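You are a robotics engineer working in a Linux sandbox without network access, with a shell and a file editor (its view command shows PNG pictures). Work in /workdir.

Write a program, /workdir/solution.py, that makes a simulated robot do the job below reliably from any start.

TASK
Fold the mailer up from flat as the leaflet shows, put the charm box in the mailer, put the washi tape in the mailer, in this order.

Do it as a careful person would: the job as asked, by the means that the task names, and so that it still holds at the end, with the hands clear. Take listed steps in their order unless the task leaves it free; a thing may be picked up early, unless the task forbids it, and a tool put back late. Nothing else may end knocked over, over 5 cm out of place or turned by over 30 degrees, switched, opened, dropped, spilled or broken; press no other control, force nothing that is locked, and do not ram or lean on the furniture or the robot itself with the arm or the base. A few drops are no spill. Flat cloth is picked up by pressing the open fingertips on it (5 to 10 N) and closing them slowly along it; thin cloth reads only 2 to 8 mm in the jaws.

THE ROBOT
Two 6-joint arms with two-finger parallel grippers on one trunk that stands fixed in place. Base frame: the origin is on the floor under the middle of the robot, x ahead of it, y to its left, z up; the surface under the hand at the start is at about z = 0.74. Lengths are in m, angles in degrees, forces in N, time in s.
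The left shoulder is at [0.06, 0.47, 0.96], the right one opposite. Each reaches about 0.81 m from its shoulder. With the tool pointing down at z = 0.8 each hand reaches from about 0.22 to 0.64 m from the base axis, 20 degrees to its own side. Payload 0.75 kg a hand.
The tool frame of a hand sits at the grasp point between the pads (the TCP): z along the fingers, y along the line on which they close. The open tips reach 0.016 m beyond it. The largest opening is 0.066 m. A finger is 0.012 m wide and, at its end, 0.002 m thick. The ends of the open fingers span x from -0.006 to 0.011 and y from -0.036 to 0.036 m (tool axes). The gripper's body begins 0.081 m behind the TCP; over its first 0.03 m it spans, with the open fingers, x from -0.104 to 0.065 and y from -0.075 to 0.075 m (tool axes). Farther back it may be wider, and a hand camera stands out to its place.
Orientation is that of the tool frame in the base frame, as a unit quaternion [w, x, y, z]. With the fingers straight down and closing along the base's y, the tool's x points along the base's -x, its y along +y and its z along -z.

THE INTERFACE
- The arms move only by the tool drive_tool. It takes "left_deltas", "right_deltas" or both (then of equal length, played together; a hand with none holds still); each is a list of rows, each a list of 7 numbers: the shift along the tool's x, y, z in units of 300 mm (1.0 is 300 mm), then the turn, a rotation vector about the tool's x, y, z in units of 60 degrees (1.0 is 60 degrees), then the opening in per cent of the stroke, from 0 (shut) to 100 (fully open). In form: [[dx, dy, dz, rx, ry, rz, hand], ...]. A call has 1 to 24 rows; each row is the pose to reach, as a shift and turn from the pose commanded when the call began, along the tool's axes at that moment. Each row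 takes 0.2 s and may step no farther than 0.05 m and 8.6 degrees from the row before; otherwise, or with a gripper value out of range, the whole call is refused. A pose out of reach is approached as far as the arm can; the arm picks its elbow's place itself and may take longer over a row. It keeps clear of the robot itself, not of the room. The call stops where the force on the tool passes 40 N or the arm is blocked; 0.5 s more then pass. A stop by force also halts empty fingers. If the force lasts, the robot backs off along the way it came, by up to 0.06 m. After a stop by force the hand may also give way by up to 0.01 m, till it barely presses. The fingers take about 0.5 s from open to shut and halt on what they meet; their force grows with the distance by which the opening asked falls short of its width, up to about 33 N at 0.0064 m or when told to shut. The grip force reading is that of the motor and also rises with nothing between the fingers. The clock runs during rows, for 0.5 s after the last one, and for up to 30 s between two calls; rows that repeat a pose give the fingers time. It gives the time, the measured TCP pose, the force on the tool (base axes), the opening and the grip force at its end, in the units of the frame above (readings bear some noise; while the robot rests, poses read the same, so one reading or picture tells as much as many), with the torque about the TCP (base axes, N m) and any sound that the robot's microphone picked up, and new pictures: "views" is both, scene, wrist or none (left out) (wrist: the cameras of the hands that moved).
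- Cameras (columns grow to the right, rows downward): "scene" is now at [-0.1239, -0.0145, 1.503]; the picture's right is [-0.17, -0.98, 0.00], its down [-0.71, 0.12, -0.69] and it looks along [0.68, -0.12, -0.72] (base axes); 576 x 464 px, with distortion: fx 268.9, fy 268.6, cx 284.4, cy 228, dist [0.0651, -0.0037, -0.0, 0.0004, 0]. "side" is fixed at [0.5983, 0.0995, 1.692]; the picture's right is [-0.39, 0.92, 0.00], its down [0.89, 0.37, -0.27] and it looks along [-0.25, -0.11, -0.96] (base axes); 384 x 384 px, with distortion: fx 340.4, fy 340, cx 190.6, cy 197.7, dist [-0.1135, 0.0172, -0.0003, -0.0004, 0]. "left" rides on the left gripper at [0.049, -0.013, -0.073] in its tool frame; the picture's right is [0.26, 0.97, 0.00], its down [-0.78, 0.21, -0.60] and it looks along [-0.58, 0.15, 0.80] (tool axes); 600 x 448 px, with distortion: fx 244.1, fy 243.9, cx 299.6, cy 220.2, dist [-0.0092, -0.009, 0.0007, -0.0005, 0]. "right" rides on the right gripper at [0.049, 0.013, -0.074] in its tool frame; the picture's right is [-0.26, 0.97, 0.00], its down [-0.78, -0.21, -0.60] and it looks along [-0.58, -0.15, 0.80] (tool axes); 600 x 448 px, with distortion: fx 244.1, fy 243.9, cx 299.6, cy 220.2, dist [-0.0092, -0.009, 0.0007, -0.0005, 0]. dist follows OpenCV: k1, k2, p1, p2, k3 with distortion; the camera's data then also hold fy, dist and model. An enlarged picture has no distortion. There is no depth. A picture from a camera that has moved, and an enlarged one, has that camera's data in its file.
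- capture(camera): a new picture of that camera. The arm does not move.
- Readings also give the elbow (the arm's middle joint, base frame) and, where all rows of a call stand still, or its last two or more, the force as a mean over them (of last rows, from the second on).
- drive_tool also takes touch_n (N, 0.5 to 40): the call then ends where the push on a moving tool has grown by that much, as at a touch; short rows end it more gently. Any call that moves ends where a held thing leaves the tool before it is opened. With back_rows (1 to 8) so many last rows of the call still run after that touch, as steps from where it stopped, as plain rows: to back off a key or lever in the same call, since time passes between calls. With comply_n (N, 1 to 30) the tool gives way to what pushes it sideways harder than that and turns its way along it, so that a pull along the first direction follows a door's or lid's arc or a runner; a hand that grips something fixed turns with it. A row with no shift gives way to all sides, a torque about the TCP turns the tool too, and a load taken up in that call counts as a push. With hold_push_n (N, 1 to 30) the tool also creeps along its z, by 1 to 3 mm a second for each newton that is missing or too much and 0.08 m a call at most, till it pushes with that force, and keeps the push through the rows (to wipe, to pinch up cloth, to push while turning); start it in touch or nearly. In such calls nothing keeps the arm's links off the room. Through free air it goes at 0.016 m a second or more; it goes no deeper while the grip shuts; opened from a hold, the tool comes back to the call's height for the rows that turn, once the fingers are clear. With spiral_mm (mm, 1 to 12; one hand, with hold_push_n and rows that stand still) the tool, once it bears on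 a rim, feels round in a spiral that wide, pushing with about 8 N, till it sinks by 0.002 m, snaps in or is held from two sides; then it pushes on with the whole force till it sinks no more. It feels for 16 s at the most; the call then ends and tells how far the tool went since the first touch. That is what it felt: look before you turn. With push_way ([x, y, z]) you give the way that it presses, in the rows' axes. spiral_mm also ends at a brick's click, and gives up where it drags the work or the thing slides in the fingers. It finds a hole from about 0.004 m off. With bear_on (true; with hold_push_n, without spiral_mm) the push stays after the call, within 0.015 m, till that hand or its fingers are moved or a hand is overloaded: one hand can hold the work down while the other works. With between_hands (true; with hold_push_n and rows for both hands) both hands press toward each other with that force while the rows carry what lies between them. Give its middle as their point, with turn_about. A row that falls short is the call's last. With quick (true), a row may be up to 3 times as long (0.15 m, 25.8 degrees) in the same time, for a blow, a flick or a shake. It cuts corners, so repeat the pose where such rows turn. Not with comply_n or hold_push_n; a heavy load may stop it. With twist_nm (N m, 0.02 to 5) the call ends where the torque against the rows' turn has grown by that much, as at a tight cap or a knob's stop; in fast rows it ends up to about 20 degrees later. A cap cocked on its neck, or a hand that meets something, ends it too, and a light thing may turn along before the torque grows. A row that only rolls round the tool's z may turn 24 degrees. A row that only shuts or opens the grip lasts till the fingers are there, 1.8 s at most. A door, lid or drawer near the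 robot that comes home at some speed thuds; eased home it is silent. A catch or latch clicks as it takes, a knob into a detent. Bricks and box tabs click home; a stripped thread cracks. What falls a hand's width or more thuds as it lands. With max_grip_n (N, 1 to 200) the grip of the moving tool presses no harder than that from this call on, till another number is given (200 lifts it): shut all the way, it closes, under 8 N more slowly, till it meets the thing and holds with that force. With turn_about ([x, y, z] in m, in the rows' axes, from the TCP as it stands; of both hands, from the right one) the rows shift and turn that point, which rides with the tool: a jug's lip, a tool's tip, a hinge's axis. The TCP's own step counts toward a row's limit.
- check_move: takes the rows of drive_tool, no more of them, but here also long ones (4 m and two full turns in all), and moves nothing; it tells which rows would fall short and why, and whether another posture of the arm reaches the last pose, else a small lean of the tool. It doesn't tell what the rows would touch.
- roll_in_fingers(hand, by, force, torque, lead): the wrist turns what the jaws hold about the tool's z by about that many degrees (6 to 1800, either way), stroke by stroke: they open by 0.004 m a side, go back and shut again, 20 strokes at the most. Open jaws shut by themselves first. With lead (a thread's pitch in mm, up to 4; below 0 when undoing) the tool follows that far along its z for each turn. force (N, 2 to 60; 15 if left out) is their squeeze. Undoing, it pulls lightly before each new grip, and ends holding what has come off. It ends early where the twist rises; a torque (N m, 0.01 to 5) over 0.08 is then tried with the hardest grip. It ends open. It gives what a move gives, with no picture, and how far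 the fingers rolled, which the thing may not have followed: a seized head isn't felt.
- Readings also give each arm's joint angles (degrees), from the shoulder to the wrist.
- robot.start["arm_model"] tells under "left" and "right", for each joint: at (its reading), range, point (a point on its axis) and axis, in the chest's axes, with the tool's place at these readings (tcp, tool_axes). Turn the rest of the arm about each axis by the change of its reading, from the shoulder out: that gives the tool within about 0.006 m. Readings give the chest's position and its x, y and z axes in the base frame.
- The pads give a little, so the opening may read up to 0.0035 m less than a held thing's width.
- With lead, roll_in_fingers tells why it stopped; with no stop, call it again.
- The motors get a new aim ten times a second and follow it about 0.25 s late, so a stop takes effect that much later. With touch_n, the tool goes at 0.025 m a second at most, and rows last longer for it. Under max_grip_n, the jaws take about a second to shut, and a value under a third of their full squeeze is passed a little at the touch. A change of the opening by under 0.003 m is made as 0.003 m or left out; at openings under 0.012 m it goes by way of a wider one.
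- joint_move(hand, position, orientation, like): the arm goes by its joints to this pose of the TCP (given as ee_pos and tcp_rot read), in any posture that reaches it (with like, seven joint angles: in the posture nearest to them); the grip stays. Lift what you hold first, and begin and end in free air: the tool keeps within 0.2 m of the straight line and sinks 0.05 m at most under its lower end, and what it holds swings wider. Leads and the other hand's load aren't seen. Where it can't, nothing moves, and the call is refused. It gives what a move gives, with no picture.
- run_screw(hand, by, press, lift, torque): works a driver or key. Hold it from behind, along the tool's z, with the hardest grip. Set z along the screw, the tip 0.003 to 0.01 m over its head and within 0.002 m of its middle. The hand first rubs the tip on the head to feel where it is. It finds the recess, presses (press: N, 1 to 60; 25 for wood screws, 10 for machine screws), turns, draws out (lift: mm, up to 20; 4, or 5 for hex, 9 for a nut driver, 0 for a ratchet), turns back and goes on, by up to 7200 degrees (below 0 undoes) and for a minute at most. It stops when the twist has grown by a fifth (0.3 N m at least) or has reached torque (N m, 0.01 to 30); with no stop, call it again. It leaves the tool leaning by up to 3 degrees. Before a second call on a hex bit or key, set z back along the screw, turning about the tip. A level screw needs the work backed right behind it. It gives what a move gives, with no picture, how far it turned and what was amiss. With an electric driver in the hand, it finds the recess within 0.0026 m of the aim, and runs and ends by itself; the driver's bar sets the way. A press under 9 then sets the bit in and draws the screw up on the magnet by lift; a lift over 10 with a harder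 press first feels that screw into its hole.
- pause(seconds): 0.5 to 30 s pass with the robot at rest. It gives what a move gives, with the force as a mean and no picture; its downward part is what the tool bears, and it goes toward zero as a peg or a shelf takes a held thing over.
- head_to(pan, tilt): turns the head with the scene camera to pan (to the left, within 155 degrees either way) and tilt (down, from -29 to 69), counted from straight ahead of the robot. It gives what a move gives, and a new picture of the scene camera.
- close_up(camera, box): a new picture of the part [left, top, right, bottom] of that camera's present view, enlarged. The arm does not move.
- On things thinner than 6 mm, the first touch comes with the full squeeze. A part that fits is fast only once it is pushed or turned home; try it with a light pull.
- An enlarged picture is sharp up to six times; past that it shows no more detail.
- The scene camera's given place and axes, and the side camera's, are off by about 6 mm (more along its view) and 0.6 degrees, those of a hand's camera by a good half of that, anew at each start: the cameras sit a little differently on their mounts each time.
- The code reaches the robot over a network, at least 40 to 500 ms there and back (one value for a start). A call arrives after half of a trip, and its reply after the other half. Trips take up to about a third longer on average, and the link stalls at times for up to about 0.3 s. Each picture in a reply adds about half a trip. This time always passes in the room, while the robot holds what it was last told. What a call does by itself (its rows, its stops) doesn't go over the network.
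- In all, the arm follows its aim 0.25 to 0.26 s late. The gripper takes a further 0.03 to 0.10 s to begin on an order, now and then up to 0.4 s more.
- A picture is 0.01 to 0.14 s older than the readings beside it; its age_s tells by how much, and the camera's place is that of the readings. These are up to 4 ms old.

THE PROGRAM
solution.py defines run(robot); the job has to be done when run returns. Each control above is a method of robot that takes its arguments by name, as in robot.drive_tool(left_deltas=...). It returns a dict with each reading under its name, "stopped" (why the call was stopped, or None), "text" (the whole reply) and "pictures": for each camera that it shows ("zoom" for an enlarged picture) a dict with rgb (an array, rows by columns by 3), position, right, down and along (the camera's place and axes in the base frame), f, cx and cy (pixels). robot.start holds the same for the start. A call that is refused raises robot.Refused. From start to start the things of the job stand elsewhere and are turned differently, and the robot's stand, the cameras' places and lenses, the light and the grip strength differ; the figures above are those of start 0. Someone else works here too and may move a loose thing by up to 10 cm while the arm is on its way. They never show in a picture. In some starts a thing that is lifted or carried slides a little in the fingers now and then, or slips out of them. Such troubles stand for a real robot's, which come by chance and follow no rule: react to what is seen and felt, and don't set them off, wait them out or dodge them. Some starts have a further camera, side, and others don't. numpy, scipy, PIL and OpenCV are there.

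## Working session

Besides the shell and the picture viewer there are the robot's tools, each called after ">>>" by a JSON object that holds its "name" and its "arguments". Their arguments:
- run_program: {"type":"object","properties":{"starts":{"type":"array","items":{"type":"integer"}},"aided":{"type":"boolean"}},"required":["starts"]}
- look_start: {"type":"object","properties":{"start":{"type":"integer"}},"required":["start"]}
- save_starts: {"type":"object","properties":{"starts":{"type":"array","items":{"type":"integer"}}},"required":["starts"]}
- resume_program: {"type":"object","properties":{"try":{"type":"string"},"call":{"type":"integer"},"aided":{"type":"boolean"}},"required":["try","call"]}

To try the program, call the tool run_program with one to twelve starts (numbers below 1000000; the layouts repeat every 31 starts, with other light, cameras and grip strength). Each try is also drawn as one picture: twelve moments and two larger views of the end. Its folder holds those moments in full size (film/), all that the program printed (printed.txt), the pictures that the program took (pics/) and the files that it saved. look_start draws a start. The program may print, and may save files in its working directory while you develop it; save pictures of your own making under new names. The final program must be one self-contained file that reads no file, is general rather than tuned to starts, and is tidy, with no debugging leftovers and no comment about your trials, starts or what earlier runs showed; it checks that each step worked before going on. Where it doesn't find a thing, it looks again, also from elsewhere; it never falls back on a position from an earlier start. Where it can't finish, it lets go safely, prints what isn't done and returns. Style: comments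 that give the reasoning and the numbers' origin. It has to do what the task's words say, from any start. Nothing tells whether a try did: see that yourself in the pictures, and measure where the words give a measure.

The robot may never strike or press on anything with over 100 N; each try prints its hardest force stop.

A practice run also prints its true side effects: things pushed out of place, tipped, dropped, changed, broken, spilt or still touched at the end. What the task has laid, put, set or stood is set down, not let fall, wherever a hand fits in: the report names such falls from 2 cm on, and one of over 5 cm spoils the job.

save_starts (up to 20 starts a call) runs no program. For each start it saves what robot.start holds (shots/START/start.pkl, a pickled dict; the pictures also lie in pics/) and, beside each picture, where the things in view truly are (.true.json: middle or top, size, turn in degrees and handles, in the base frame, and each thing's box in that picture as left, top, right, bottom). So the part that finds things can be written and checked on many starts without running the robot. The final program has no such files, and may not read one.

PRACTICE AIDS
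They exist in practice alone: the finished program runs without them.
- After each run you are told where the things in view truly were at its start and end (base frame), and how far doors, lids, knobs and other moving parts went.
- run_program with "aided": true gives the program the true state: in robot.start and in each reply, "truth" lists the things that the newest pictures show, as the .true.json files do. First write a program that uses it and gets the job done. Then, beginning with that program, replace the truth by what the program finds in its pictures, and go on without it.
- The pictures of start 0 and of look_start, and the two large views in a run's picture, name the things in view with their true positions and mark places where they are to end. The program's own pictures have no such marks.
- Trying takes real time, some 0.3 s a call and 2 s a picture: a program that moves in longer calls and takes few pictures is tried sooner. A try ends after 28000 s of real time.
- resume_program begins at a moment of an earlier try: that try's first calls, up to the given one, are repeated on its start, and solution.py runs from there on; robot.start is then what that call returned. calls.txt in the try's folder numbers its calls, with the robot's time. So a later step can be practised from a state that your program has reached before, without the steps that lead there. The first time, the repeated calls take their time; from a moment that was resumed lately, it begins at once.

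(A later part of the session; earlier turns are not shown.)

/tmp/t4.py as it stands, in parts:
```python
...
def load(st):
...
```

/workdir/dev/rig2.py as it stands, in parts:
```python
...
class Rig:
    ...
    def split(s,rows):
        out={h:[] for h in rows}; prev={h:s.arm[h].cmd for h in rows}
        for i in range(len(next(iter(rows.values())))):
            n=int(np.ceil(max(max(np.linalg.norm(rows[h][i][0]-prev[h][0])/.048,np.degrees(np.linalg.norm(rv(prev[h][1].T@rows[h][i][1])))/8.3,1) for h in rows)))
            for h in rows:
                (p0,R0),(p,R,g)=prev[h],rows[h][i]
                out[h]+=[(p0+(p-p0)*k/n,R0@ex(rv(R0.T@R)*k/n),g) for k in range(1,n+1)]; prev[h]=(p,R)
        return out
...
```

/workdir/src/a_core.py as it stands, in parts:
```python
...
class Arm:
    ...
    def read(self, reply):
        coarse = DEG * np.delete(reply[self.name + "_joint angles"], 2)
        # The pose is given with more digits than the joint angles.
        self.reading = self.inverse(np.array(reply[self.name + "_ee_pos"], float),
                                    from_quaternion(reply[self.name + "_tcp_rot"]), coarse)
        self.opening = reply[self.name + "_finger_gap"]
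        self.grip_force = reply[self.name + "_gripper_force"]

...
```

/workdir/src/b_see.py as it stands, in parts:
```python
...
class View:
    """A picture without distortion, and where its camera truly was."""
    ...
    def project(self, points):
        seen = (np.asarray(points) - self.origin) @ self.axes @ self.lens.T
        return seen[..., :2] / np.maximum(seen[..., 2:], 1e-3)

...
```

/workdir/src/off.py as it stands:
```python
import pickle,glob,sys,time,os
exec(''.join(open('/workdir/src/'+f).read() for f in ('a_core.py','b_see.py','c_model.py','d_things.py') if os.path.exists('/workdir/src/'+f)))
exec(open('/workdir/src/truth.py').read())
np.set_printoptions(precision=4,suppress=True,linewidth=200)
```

```bash
cd /workdir; grep -E "push|lift|down " runs/048_start2/log.txt | grep -v truth | cut -c1-170 | head -36; echo; sed -n '/#6[6-9] /,/#9[0-9] /p' runs/048_start2/log.txt | cut -c1-150 | head -50
```

```text
#6 down l t=11.5 tip=[  3 149   6] err=[ 3 -1  2] rot=0.5 F=[-1.4, 1.2, 2.5] gap=0.0/23 q1=42 q4=34 
#6 down r t=11.5 tip=[   3 -149    6] err=[3 1 2] rot=0.7 F=[-3.0, -1.7, 2.5] gap=0.0/22 q1=38 q4=26 
#15 down l t=28.6 tip=[ 92 174  -1] err=[-1  0 -1] rot=0.3 F=[1.2, -0.6, 2.9] gap=33.8/0 q1=42 q4=43 
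#15 down r t=28.6 tip=[ 95 -49   2] err=[ 2  1 -1] rot=2.7 F=[3.3, 3.4, 16.6] gap=0.0/23 q1=56 q4=40 
#16 push l t=30.3 tip=[ 93 164   0] err=[ 0 -1  0] rot=1.7 F=[-4.4, 10.5, 3.2] gap=35.3/4 q1=43 q4=43 
#16 push r t=30.3 tip=[ 95 -50   2] err=[ 2  0 -1] rot=2.6 F=[3.6, -0.9, 15.4] gap=0.0/22 q1=56 q4=40 
#17 lift l t=34.4 tip=[ 93 147  42] err=[ 0 -1  0] rot=0.5 F=[0.2, 0.2, -4.4] gap=33.8/0 q1=39 q4=48 
#17 lift r t=34.4 tip=[ 95 -51   2] err=[ 2 -1 -1] rot=2.5 F=[-1.0, -0.7, 16.6] gap=0.0/23 q1=56 q4=41 
#51 down l t=95.1 tip=[  2 150   5] err=[2 0 1] rot=0.1 F=[-2.3, 1.4, 2.2] gap=0.0/23 q1=30 q4=20 
#51 down r t=95.1 tip=[   3 -148    6] err=[3 2 2] rot=0.6 F=[-2.4, -1.7, 2.7] gap=0.0/23 q1=35 q4=23 
#60 down l t=111.4 tip=[-94 174  -1] err=[-1  0 -1] rot=0.0 F=[-0.4, 3.0, 7.9] gap=34.2/0 q1=31 q4=33 
#60 down r t=111.4 tip=[-94 -49   2] err=[-1  1 -1] rot=1.4 F=[-2.8, -4.6, 17.9] gap=0.0/23 q1=37 q4=14 
#61 push l t=113.1 tip=[-92 169  -1] err=[ 1  4 -1] rot=1.5 F=[-5.8, 16.2, 9.6] gap=35.7/5 q1=31 q4=34 
#61 push r t=113.1 tip=[-94 -49   2] err=[-1  1 -1] rot=1.5 F=[-3.0, -7.7, 19.8] gap=0.0/22 q1=37 q4=14 
#62 lift l t=117.2 tip=[-91 152  42] err=[2 4 1] rot=0.6 F=[-2.5, 4.6, -0.4] gap=34.6/1 q1=26 q4=38 
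#62 lift r t=117.2 tip=[-94 -49   2] err=[-1  1 -1] rot=1.4 F=[-3.8, -5.6, 20.4] gap=0.0/23 q1=37 q4=15 
#150 push l t=283.9 tip=[  2 238  -1] err=[ 2  2 -1] rot=1.6 F=[-3.9, 7.4, 4.1] gap=35.0/2 q1=38 q4=46 
#150 push r t=283.9 tip=[  0 -45   2] err=[ 0  0 -1] rot=0.2 F=[-0.6, -3.6, 18.6] gap=0.0/23 q1=50 q4=44 
#151 push l t=284.9 tip=[  3 238   0] err=[3 2 0] rot=2.2 F=[-4.8, 11.6, 4.6] gap=35.3/4 q1=38 q4=46 
#151 push r t=284.9 tip=[  0 -45   2] err=[ 0  0 -1] rot=0.1 F=[1.6, -3.3, 17.3] gap=0.0/23 q1=50 q4=44 
#153 lift l t=288.2 tip=[ -1 217  32] err=[ -1 -15   3] rot=2.5 F=[1.1, 2.5, -4.7] gap=34.2/0 q1=35 q4=49 
#153 lift r t=288.2 tip=[  0 -46   2] err=[ 0 -1 -1] rot=0.3 F=[1.9, -2.8, 19.2] gap=0.0/23 q1=50 q4=44 
#155 lift l t=292.5 tip=[  0 177  93] err=[ 0 -3  1] rot=0.4 F=[-3.0, 2.9, -2.1] gap=34.2/0 q1=30 q4=56 
#155 lift r t=292.5 tip=[  0 -46   2] err=[ 0 -1 -1] rot=0.2 F=[0.7, -0.7, 17.9] gap=0.0/23 q1=50 q4=44 
#185 push l t=342.6 tip=[ 0 47  2] err=[ 0  2 -1] rot=0.3 F=[-2.2, 5.7, 21.5] gap=0.0/23 q1=51 q4=50 
#185 push r t=342.6 tip=[   3 -237    0] err=[ 3 -1  0] rot=1.3 F=[-7.3, -8.7, 7.9] gap=34.6/1 q1=34 q4=34 
#186 push l t=343.7 tip=[ 0 47  2] err=[ 0  2 -1] rot=0.3 F=[-0.9, 4.6, 22.1] gap=0.0/23 q1=51 q4=50 
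#186 push r t=343.7 tip=[   3 -236    0] err=[3 0 0] rot=1.4 F=[-5.0, -10.7, 6.5] gap=35.3/3 q1=34 q4=34 
#187 push l t=344.8 tip=[ 0 47  2] err=[ 0  2 -1] rot=0.4 F=[-5.0, 9.0, 21.9] gap=0.0/23 q1=51 q4=50 
#187 push r t=344.8 tip=[   3 -236    0] err=[3 0 0] rot=1.8 F=[-6.7, -14.3, 8.2] gap=35.3/5 q1=34 q4=34 
#189 lift l t=348.1 tip=[ 0 47  2] err=[ 0  2 -1] rot=0.5 F=[0.9, 3.4, 22.5] gap=0.0/22 q1=51 q4=50 
#189 lift r t=348.1 tip=[  -1 -218   32] err=[-1 14  3] rot=2.7 F=[0.1, -1.9, -5.2] gap=34.2/0 q1=30 q4=36 
#191 lift l t=352.4 tip=[ 0 47  2] err=[ 0  2 -1] rot=0.2 F=[0.2, 1.3, 20.7] gap=0.0/23 q1=51 q4=50 
#191 lift r t=352.4 tip=[  -1 -177   92] err=[-1  2  0] rot=0.6 F=[-3.5, -2.3, -1.0] gap=34.2/0 q1=26 q4=44 

#66 pre l t=124.3 tip=[-100  180  120] err=[0 0 0] rot=0.2 F=[3.0, -3.0, -2.4] gap=33.8/0 q1=6 q4=29 
#66 pre r t=124.3 tip=[ 16 -51 100] err=[ 1 -1  0] rot=0.3 F=[-4.7, -3.9, 0.9] gap=0.0/22 q1=35 q4=35 
#67 under l t=127.4 tip=[-101  144    4] err=[-1  1 -3] rot=0.6 F=[-2.8, 3.0, 2.5] gap=34.2/0 q1=30 q4=35 
#67 under r t=127.4 tip=[ 18 -52   2] err=[ 3 -2 -1] rot=1.4 F=[-3.7, -2.9, 17.4] gap=0.0/23 q1=46 q4=26 
#68 pinch l t=128.9 tip=[-100  131   17] err=[ 0  7 -4] rot=1.3 F=[-3.7, 8.3, 0.5] gap=1.9/29 q1=30 q4=34 
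   #69  truth [0.452, 0.004, 0.741] -94.0 0 LFE=44.8
#70 crank l t=133.2 tip=[-61 126  40] err=[ 7  1 -1] rot=1.7 F=[-8.6, 4.0, -1.6] gap=1.9/29 q1=45 q4=70 
   #71  truth [0.454, 0.004, 0.743] -95.0 1 FW=57.5 LFE=43.2
#72 back l t=135.9 tip=[-83 128  32] err=[ 3  3 -3] rot=1.0 F=[6.1, -4.0, -7.8] gap=1.9/29 q1=32 q4=43 
#73 open l t=138.2 tip=[-57 181  84] err=[ 0  0 -1] rot=0.2 F=[-0.7, 0.7, -4.0] gap=39.9/0 q1=26 q4=52 
   #74  truth [0.452, 0.004, 0.741] -93.0 0 FW=27.4 LFE=22.4
mailer [0.452 0.004 0.74 ] -3.6429010067849528
#75 unbend l t=141.4 tip=[-74 151  91] err=[3 0 1] rot=0.4 F=[1.4, -0.8, -3.4] gap=0.0/23 q1=22 q4=47 
#76 unbend l t=143.9 tip=[-87 155  12] err=[0 0 2] rot=0.3 F=[0.8, -0.8, 2.5] gap=0.0/23 q1=30 q4=34 
   #77  truth [0.452, 0.004, 0.741] -93.0 0 FW=18.3
#78 up l t=146.5 tip=[-81 154 104] err=[1 0 3] rot=0.4 F=[-0.9, -0.6, -4.0] gap=0.0/22 q1=20 q4=49 
   #79  truth [0.452, 0.004, 0.741] -93.0 0 FW=20.2 LFE=7.8
#80 pre l t=152.0 tip=[-142   42    8] err=[-2  2 -1] rot=0.3 F=[1.4, -0.4, 2.2] gap=44.5/0 q1=33 q4=17 
#81 raise l t=154.9 tip=[-70  35  52] err=[ 0 -5  1] rot=1.3 F=[-10.1, 3.3, 1.2] gap=45.2/2 q1=39 q4=45 
#81 raise r t=154.9 tip=[ 18 -52   2] err=[ 3 -2 -1] rot=2.0 F=[3.5, 1.7, 15.9] gap=0.0/23 q1=47 q4=27 
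   #82  truth [0.452, 0.004, 0.741] -93.0 0 FW=85.9 LFE=7.9
#83 over l t=157.7 tip=[-34  37  35] err=[-3 -3 -4] rot=2.5 F=[-10.6, 3.9, 5.6] gap=45.2/2 q1=46 q4=50 
#83 over r t=157.7 tip=[ 18 -52   2] err=[ 3 -2 -1] rot=2.0 F=[0.4, 0.0, 16.6] gap=0.0/23 q1=47 q4=27 
   #84  truth [0.453, 0.004, 0.741] -94.0 0 FW=135.1
#85 over l t=160.1 tip=[-26  37  27] err=[-7 -3 -1] rot=3.4 F=[-12.8, 4.8, 20.1] gap=46.0/4 q1=48 q4=51 
#85 over r t=160.1 tip=[ 18 -52   2] err=[ 3 -2 -1] rot=2.2 F=[3.3, 0.8, 16.5] gap=0.0/22 q1=47 q4=27 
   #86  truth [0.453, 0.004, 0.741] -94.0 0 FW=150.3 LFE=-38.7 RFE=-38.4
#87 over l t=162.1 tip=[-23  37  19] err=[-5 -3 -5] rot=3.9 F=[-7.2, -0.7, 16.7] gap=45.2/1 q1=49 q4=50 
#87 over r t=162.1 tip=[ 18 -52   2] err=[ 3 -2 -1] rot=2.2 F=[0.2, 0.5, 17.2] gap=0.0/23 q1=47 q4=27 
   #88  truth [0.453, 0.004, 0.741] -94.0 0 FW=160.2 LFE=-74.5 RFE=-74.5
#89 off l t=166.0 tip=[-90  40 108] err=[ 1  0 -1] rot=0.1 F=[1.0, 1.0, -2.6] gap=44.5/0 q1=31 q4=50 
#89 off r t=166.0 tip=[ 18 -52   2] err=[ 3 -2 -1] rot=1.8 F=[1.7, 1.6, 16.0] gap=0.0/22 q1=47 q4=27 
   #90  truth [0.453, 0.004, 0.741] -94.0 0 FW=89.5 LFE=-37.3 RFE=-37.3
```

```bash
cd /workdir; cut -c1-150 runs/038_start2/log.txt | head -50; cat dev/e25.py dev/e26.py | head -40; cat runs/048_start2/calls.txt | head -5
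```

```text
#159 roll l t=300.6 tip=[ 2 56 59] err=[2 3 1] rot=0.3 F=[-5.7, 5.8, 4.1] gap=60.4/0 q1=44 q4=56 
   #160  truth [0.455, 0.005, 0.741] -95.0 0 FW=83 LFE=97 LIW=17 LOW=91 LWT=81 RFE=94
#161 hup r t=304.6 tip=[  -1 -200  127] err=[-1  0 -3] rot=0.2 F=[5.8, 3.1, -1.8] gap=0.0/22 q1=20 q4=49 
   #162  truth [0.455, 0.005, 0.741] -95.0 0 FW=84 LFE=97 LIW=17 LOW=91 LWT=82 RFE=94
#163 roll l t=306.6 tip=[ 3 56 44] err=[ 3 -1  4] rot=0.7 F=[-5.6, 5.8, 3.6] gap=54.3/1 q1=47 q4=61 
   #164  truth [0.455, 0.006, 0.741] -94.0 0 FW=84 LFE=95 LIW=32 LOW=91 LWT=84 RFE=94
#165 roll l t=309.3 tip=[ 1 66 30] err=[ 1 -3  3] rot=0.7 F=[-3.1, 2.9, 2.3] gap=41.8/2 q1=52 q4=70 
   #166  truth [0.455, 0.004, 0.741] -94.0 0 FW=86 LFE=90 LIW=41 LOW=88 LWT=96 RFE=93
#167 roll l t=311.1 tip=[ 2 76 23] err=[ 2 -3  4] rot=0.4 F=[-6.5, 6.6, 3.0] gap=31.9/1 q1=55 q4=76 
   #168  truth [0.455, 0.003, 0.741] -94.0 0 FW=86 LFE=90 LIW=54 LOW=89 LWT=98 RFE=93
#169 pinch l t=313.2 tip=[ 2 94 24] err=[ 2 -5  7] rot=1.1 F=[7.6, -7.5, 1.7] gap=8.7/29 q1=55 q4=75 
   #170  truth [0.456, -0.005, 0.741] -94.0 0 FW=85 LFE=90 LIW=111 LOW=90 LWT=69 RFE=93 ROW=1
#171 pinch l t=315.3 tip=[ 1 97 23] err=[ 1 -6  6] rot=1.0 F=[6.4, -7.5, 1.7] gap=8.4/29 q1=51 q4=67 
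   #172  truth [0.455, -0.001, 0.743] -94.0 1 FW=85 LBE=1 LFE=90 LIW=112 LOW=90 LWT=68 RFE=93
#173 pinch l t=317.4 tip=[  1 100  23] err=[ 1 -5  6] rot=1.0 F=[6.1, -6.7, 1.3] gap=8.4/29 q1=49 q4=63 
   #174  truth [0.454, 0.0, 0.75] -94.0 4 FW=85 LBE=4 LFE=90 LIW=112 LOW=90 LWT=68 RFE=93
#175 pinch l t=319.7 tip=[  3 103  23] err=[ 3 -2  9] rot=0.9 F=[-7.5, 6.7, 8.1] gap=8.4/29 q1=52 q4=72 
   #176  truth [0.458, 0.004, 0.741] -94.0 0 FW=85 LBE=1 LFE=90 LIW=108 LOW=90 LWT=72 RFE=93
#177 open l t=321.7 tip=[ -1 104  15] err=[-1 -1 -1] rot=0.3 F=[7.7, -6.9, -2.4] gap=12.5/0 q1=51 q4=67 
   #178  truth [0.458, 0.005, 0.741] -94.0 0 FW=85 LBE=1 LFE=90 LIW=104 LOW=90 LWT=75 RFE=93
#179 open l t=324.4 tip=[ -1 104  98] err=[-1 -1 -2] rot=0.2 F=[-0.8, 0.4, -3.1] gap=39.5/0 q1=44 q4=77 
   #180  truth [0.458, 0.005, 0.741] -94.0 0 FW=85 LBE=1 LFE=90 LIW=104 LOW=90 LWT=75 RFE=93
def run(robot):
    g=setup(robot)
    try:
        for h in ('left','right'):
            o=OTHER[h]; H=holder2(g,o,0,.06,10)
            g.move('park',**{h:[J(W([0,-SG[h]*.2,.13],tool(h,0,30)))]},step=.04)
            hon(g,o,H)
            tuck(g,h,1); tuck(g,h,-1)
            hup(g,o,H)
    finally: dump()
def run(robot):
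    g=setup(robot)
    try:
        for h in ('left',):
            o=OTHER[h]; H=holder2(g,o,0,.05,14)
            g.move('park',**{h:[J(W([0,-SG[h]*.24,.13],ty(h,25,0)))]},step=.04)
            hon(g,o,H)
            flap(g,h,H); roll(g,h,H)
            hup(g,o,H)
    finally: dump()
1 1.3 s head_to
2 3.9 s joint_move
3 6.7 s joint_move
4 7.0 s close_up
5 9.8 s drive_tool
```

```bash
cd /workdir/dev; for f in e28 e29 e30 e31; do echo "## $f"; cat $f.py; done | cut -c1-190; grep -l "click" ../runs/0[34]*/log.txt; grep -B6 -A3 click ../runs/04[1-7]*/log.txt | cut -c1-170 | head -40
```

```text
## e28
def run(robot):
    g=setup(robot); h='left'; o='right'; s=1; H=holder2(g,o,0,.045,14)
    def P(a,psi,r,lean,gap,T=0):
        d=a+psi; n=cs(d-90); u,z=chainpt(a,min(psi*.85,97),psi-min(psi*.85,97),r)+.0015*n
        return W([0,s*u,z],ty(h,lean,0),gap,-s,(0,-s*T*n[0],-T*n[1]))
    try:
        g.move('roll',**{h:[P(90,100,.049,18,.06,1)]},step=.012); g.zoom()
        g.move('hup',**{o:[H(.003),H(.09),J(W([0,-s*.2,.13],ty(o,20,0)))]},step=.03); g.zoom()
        for p,lean,gap in ((120,10,.054),(140,0,.043),(155,-6,.032)):
            g.move('roll',**{h:[P(90,p,.05,lean,gap)]},step=.012,hold=1); g.zoom()
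        K=lambda z,gap,cg,lean,u=.105:W([0,s*u,z],ty(h,lean,0),gap,0,cgap=cg)
        g.move('pinch',**{h:[K(.017,.01,0,-6,.099)]},step=.01,hold=2); g.zoom()
        g.move('pinch',**{h:[K(.017,.01,0,0,.103)]},step=.01,hold=2); g.zoom()
        g.move('pinch',**{h:[K(.017,.01,0,4)]},step=.01,hold=2); g.zoom()
        g.move('pinch',**{h:[K(.014,.01,0,-4)]},step=.01,hold=2); g.zoom()
        g.move('open',**{h:[K(.016,.012,.013,0)]},hold=2); g.zoom()
        g.move('open',**{h:[K(.016,.03,.03,0),K(.016,.04,.04,0),K(.1,.04,.04,0)]},step=.03); g.zoom()
    finally: dump()
## e29
def run(robot):
    g=setup(robot); h='left'; s=1
    pose_from_truth(g)
    def T(z,F=0,u=.1045,v=0): return W([v,s*u,z],tool(h,0,5),0,0,(0,0,-F))
    try:
        r=g.move('above',**{h:[J(T(.1)),T(.075)]},step=.02); g.zoom()
        for F in (2,5,10):
            r=g.move('press',**{h:[T(.066,F)]},step=.004,hold=2); g.zoom(); say([k for k in r if 'left' not in k and 'right' not in k])
        r=g.move('up',**{h:[T(.1)]},step=.02); g.zoom()
        g.note(robot.close_up(camera='scene',box=[215,180,285,260]))
        g.note(robot.capture(camera='left'))
    finally: dump()
## e30
def run(robot):
    g=setup(robot)
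    try:
        for h in ('left','right'):
            o=OTHER[h]; H=holder2(g,o,0,.045,14); pose_from_truth(g)
            g.move('park',**{h:[J(W([0,-SG[h]*.24,.13],ty(h,25,0)))]},step=.04)
            hon(g,o,H)
            flap(g,h,H); roll(g,h,H); seat(g,h)
    finally: dump()
## e31
def run(robot):
    g=setup(robot); h='right'; s=-1; o='left'; H=holder2(g,o,0,.045,14)
    def P(a,psi,r,lean,gap,T=0):
        b=min(psi*.85,92) if a==90 else psi/2
        d=a+psi; n=cs(d-90); u,z=chainpt(a,b,psi-b,r)+.0015*n
        return W([0,s*u,z],ty(h,lean,0),gap,-s,(0,-s*T*n[0],-T*n[1]))
    K=lambda z,gap,cg,lean=0,u=.104:W([0,s*u,z],ty(h,lean,0),gap,0,cgap=cg)
    O=lambda z,lean,F=0,gap=.03:W([0,s*.087,z],ty(h,lean,0),gap,s,(0,0,-F))
    I=lambda gap,z=.073:W([0,s*.058,z],ty(h,0,0),gap,-s)
    try:
        g.move('roll',**{h:[P(90,32,.036,34,.012,2),P(90,40,.038,32,.021,2),P(90,50,.04,30,.03,2),P(90,68,.045,22,.03,1.5)]},step=.012); g.zoom()
        for F in (1,5,10):
            g.move('press',**{h:[O(.062,18,F)]},step=.004,hold=1); g.zoom()
        g.move('unpress',**{h:[O(.066,5),I(.03)]},step=.01,hold=1); g.zoom()
        g.move('widen',**{h:[I(x) for x in (.037,.044,.051,.058,.064)]},step=.01,hold=1); g.zoom()
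        g.move('roll',**{h:[P(90,p,.05,lean,gap) for p,lean,gap in ((100,8,.064),(112,10,.06),(125,10,.055),(140,8,.049))]},step=.012,hold=1); g.zoom()
        g.move('hup',**{o:[H(.003),H(.09),J(W([0,-s*.2,.13],ty(o,20,0)))]},step=.03); g.zoom()
        g.move('roll',**{h:[P(90,148,.05,4,.04),P(90,155,.05,0,.032)]},step=.012,hold=1); g.zoom()
        for cg in (.014,.009):
            g.move('pinch',**{h:[K(.017,.01,cg)]},step=.01,hold=2); g.zoom()
        g.move('open',**{h:[K(.017,.016,.016)]},step=.03,hold=2); g.zoom()
    finally: dump()
../runs/039_start2/log.txt
```

```bash
cd /workdir; sed -n '/#159 /,/#180 /p' runs/048_start2/log.txt | cut -c1-150
```

```text
#159 under l t=298.7 tip=[  4 221  11] err=[ 4  6 -1] rot=0.7 F=[-5.4, 4.1, 3.0] gap=0.0/23 q1=39 q4=48 
#160 raise l t=302.0 tip=[  4  95 102] err=[ 4  3 -1] rot=0.6 F=[-5.9, 5.5, 1.5] gap=0.0/22 q1=35 q4=53 
   #161  truth [0.454, 0.004, 0.741] -94.0 0 FW=87.7 LFE=93.5 LIW=8.8 LOW=90.5 LWT=10.7 RFE=93.2
#162 roll l t=304.9 tip=[ 1 54 59] err=[1 1 1] rot=0.6 F=[-5.4, 4.3, 2.9] gap=60.4/0 q1=43 q4=55 
   #163  truth [0.454, 0.004, 0.741] -94.0 0 FW=87.7 LFE=93.7 LIW=11.8 LOW=89.9 LWT=85.5 RFE=93.2
#164 hup r t=309.0 tip=[   2 -198  128] err=[ 2  2 -2] rot=0.3 F=[6.3, 3.8, -1.3] gap=0.0/23 q1=21 q4=50 
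   #165  truth [0.454, 0.004, 0.741] -94.0 0 FW=87.7 LFE=93.7 LIW=10.4 LOW=90.5 LWT=86.3 RFE=93.2
#166 roll l t=311.6 tip=[ 2 75 25] err=[ 2 -4  6] rot=0.9 F=[-5.1, 4.4, 2.1] gap=31.9/1 q1=51 q4=68 
   #167  truth [0.455, 0.003, 0.741] -93.0 0 FW=87.7 LFE=90.0 LIW=50.9 LOW=88.9 LWT=98.7 RFE=92.8
#168 pinch l t=313.7 tip=[ 1 97 24] err=[ 1 -7  7] rot=1.1 F=[4.9, -5.7, 1.8] gap=20.5/28 q1=50 q4=67 
   #169  truth [0.454, 0.004, 0.741] -93.0 0 FW=87.7 LFE=89.5 LIW=71.0 LOW=89.1 LWT=92.3 RFE=92.7
#170 pinch l t=315.8 tip=[ 1 98 24] err=[ 1 -6  7] rot=1.0 F=[2.4, -3.6, -0.6] gap=19.4/25 q1=50 q4=67 
   #171  truth [0.454, 0.005, 0.741] -93.0 0 FW=87.7 LFE=89.5 LIW=77.1 LOW=89.0 LWT=88.0 RFE=92.7
#172 pinch l t=317.8 tip=[ 1 99 24] err=[ 1 -5  7] rot=1.0 F=[2.0, -3.1, 0.6] gap=18.2/22 q1=50 q4=67 
   #173  truth [0.454, 0.005, 0.741] -93.0 0 FW=87.7 LFE=89.5 LIW=82.8 LOW=89.0 LWT=84.1 RFE=92.7
#174 open l t=320.5 tip=[  0 104  99] err=[ 0  0 -1] rot=0.6 F=[-0.2, 1.4, -2.8] gap=40.3/1 q1=44 q4=78 
   #175  truth [0.454, 0.011, 0.765] -93.0 8 FW=87.7 LFE=88.5 LIW=50.6 LOW=72.0 LWT=62.7 RFE=92.4 ROW=3.2 RWT=1.6
mailer [0.4544 0.011  0.74  ] -3.4668948677615496
#176 above l t=325.3 tip=[  1 103  75] err=[ 1 -2  0] rot=0.4 F=[0.7, -0.2, 2.1] gap=0.0/23 q1=43 q4=69 
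#177 press l t=327.2 tip=[ -1 105  62] err=[-1  1 -4] rot=0.6 F=[0.6, -1.0, 3.7] gap=0.0/23 q1=43 q4=67 
   #178  truth [0.453, 0.001, 0.742] -93.0 0 FW=87.7 LFE=88.5 LIW=52.6 LOW=45.8 LWT=66.9 RFE=92.3
#179 up l t=329.1 tip=[  3 104 101] err=[ 3 -1  1] rot=0.3 F=[0.4, 0.7, -2.9] gap=0.0/22 q1=41 q4=72 
   #180  truth [0.453, 0.001, 0.742] -93.0 0 FW=87.7 LFE=88.5 LIW=44.6 LOW=46.2 LWT=54.9 RFE=92.3
```

```bash
cd /workdir; cat > /tmp/t14.py <<'E'
exec(open('/tmp/t4.py').read().split("if __name__")[0])
err=pickle.load(open('/tmp/scene_err.pkl','rb'))
ims=[]
for st in [0,1,2,3,4,5,6,7,8,9,14,18]:
    L=pickle.load(open(f'/workdir/runs/049_start{st}/log.pkl','rb'))
    r=[r for n,k,r in L if 'zoom' in r.get('pictures',{})][0]; v=View(r['pictures']['zoom'],err[st])
    xs=np.arange(.7,.2,-.002); ys=np.arange(.56,-.56,-.002)
    P=np.stack([*np.meshgrid(xs,ys,indexing='ij'),np.full((len(xs),len(ys)),.74)],-1)
    uv=v.project(P).astype(np.float32); im=cv2.remap(v.rgb,uv[...,0],uv[...,1],cv2.INTER_LINEAR)+4
    t=np.median(im[50:180].reshape(-1,3)[(im[50:180,:,0]>im[50:180,:,2]).ravel()],axis=0); n=np.log(im/t)
    a=n[...,2]-n[...,0]; b=n[...,1]-n[...,0]
    ims.append(np.clip(np.dstack([128+a*500,128+b*500,128+n.mean(2)*150]),0,255).astype(np.uint8))
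cv2.imwrite('/tmp/m.png',np.vstack([np.hstack(ims[k:k+3]) for k in range(0,12,3)])[...,::-1])
E
python3 /tmp/t14.py
```

```text
(no output)
```

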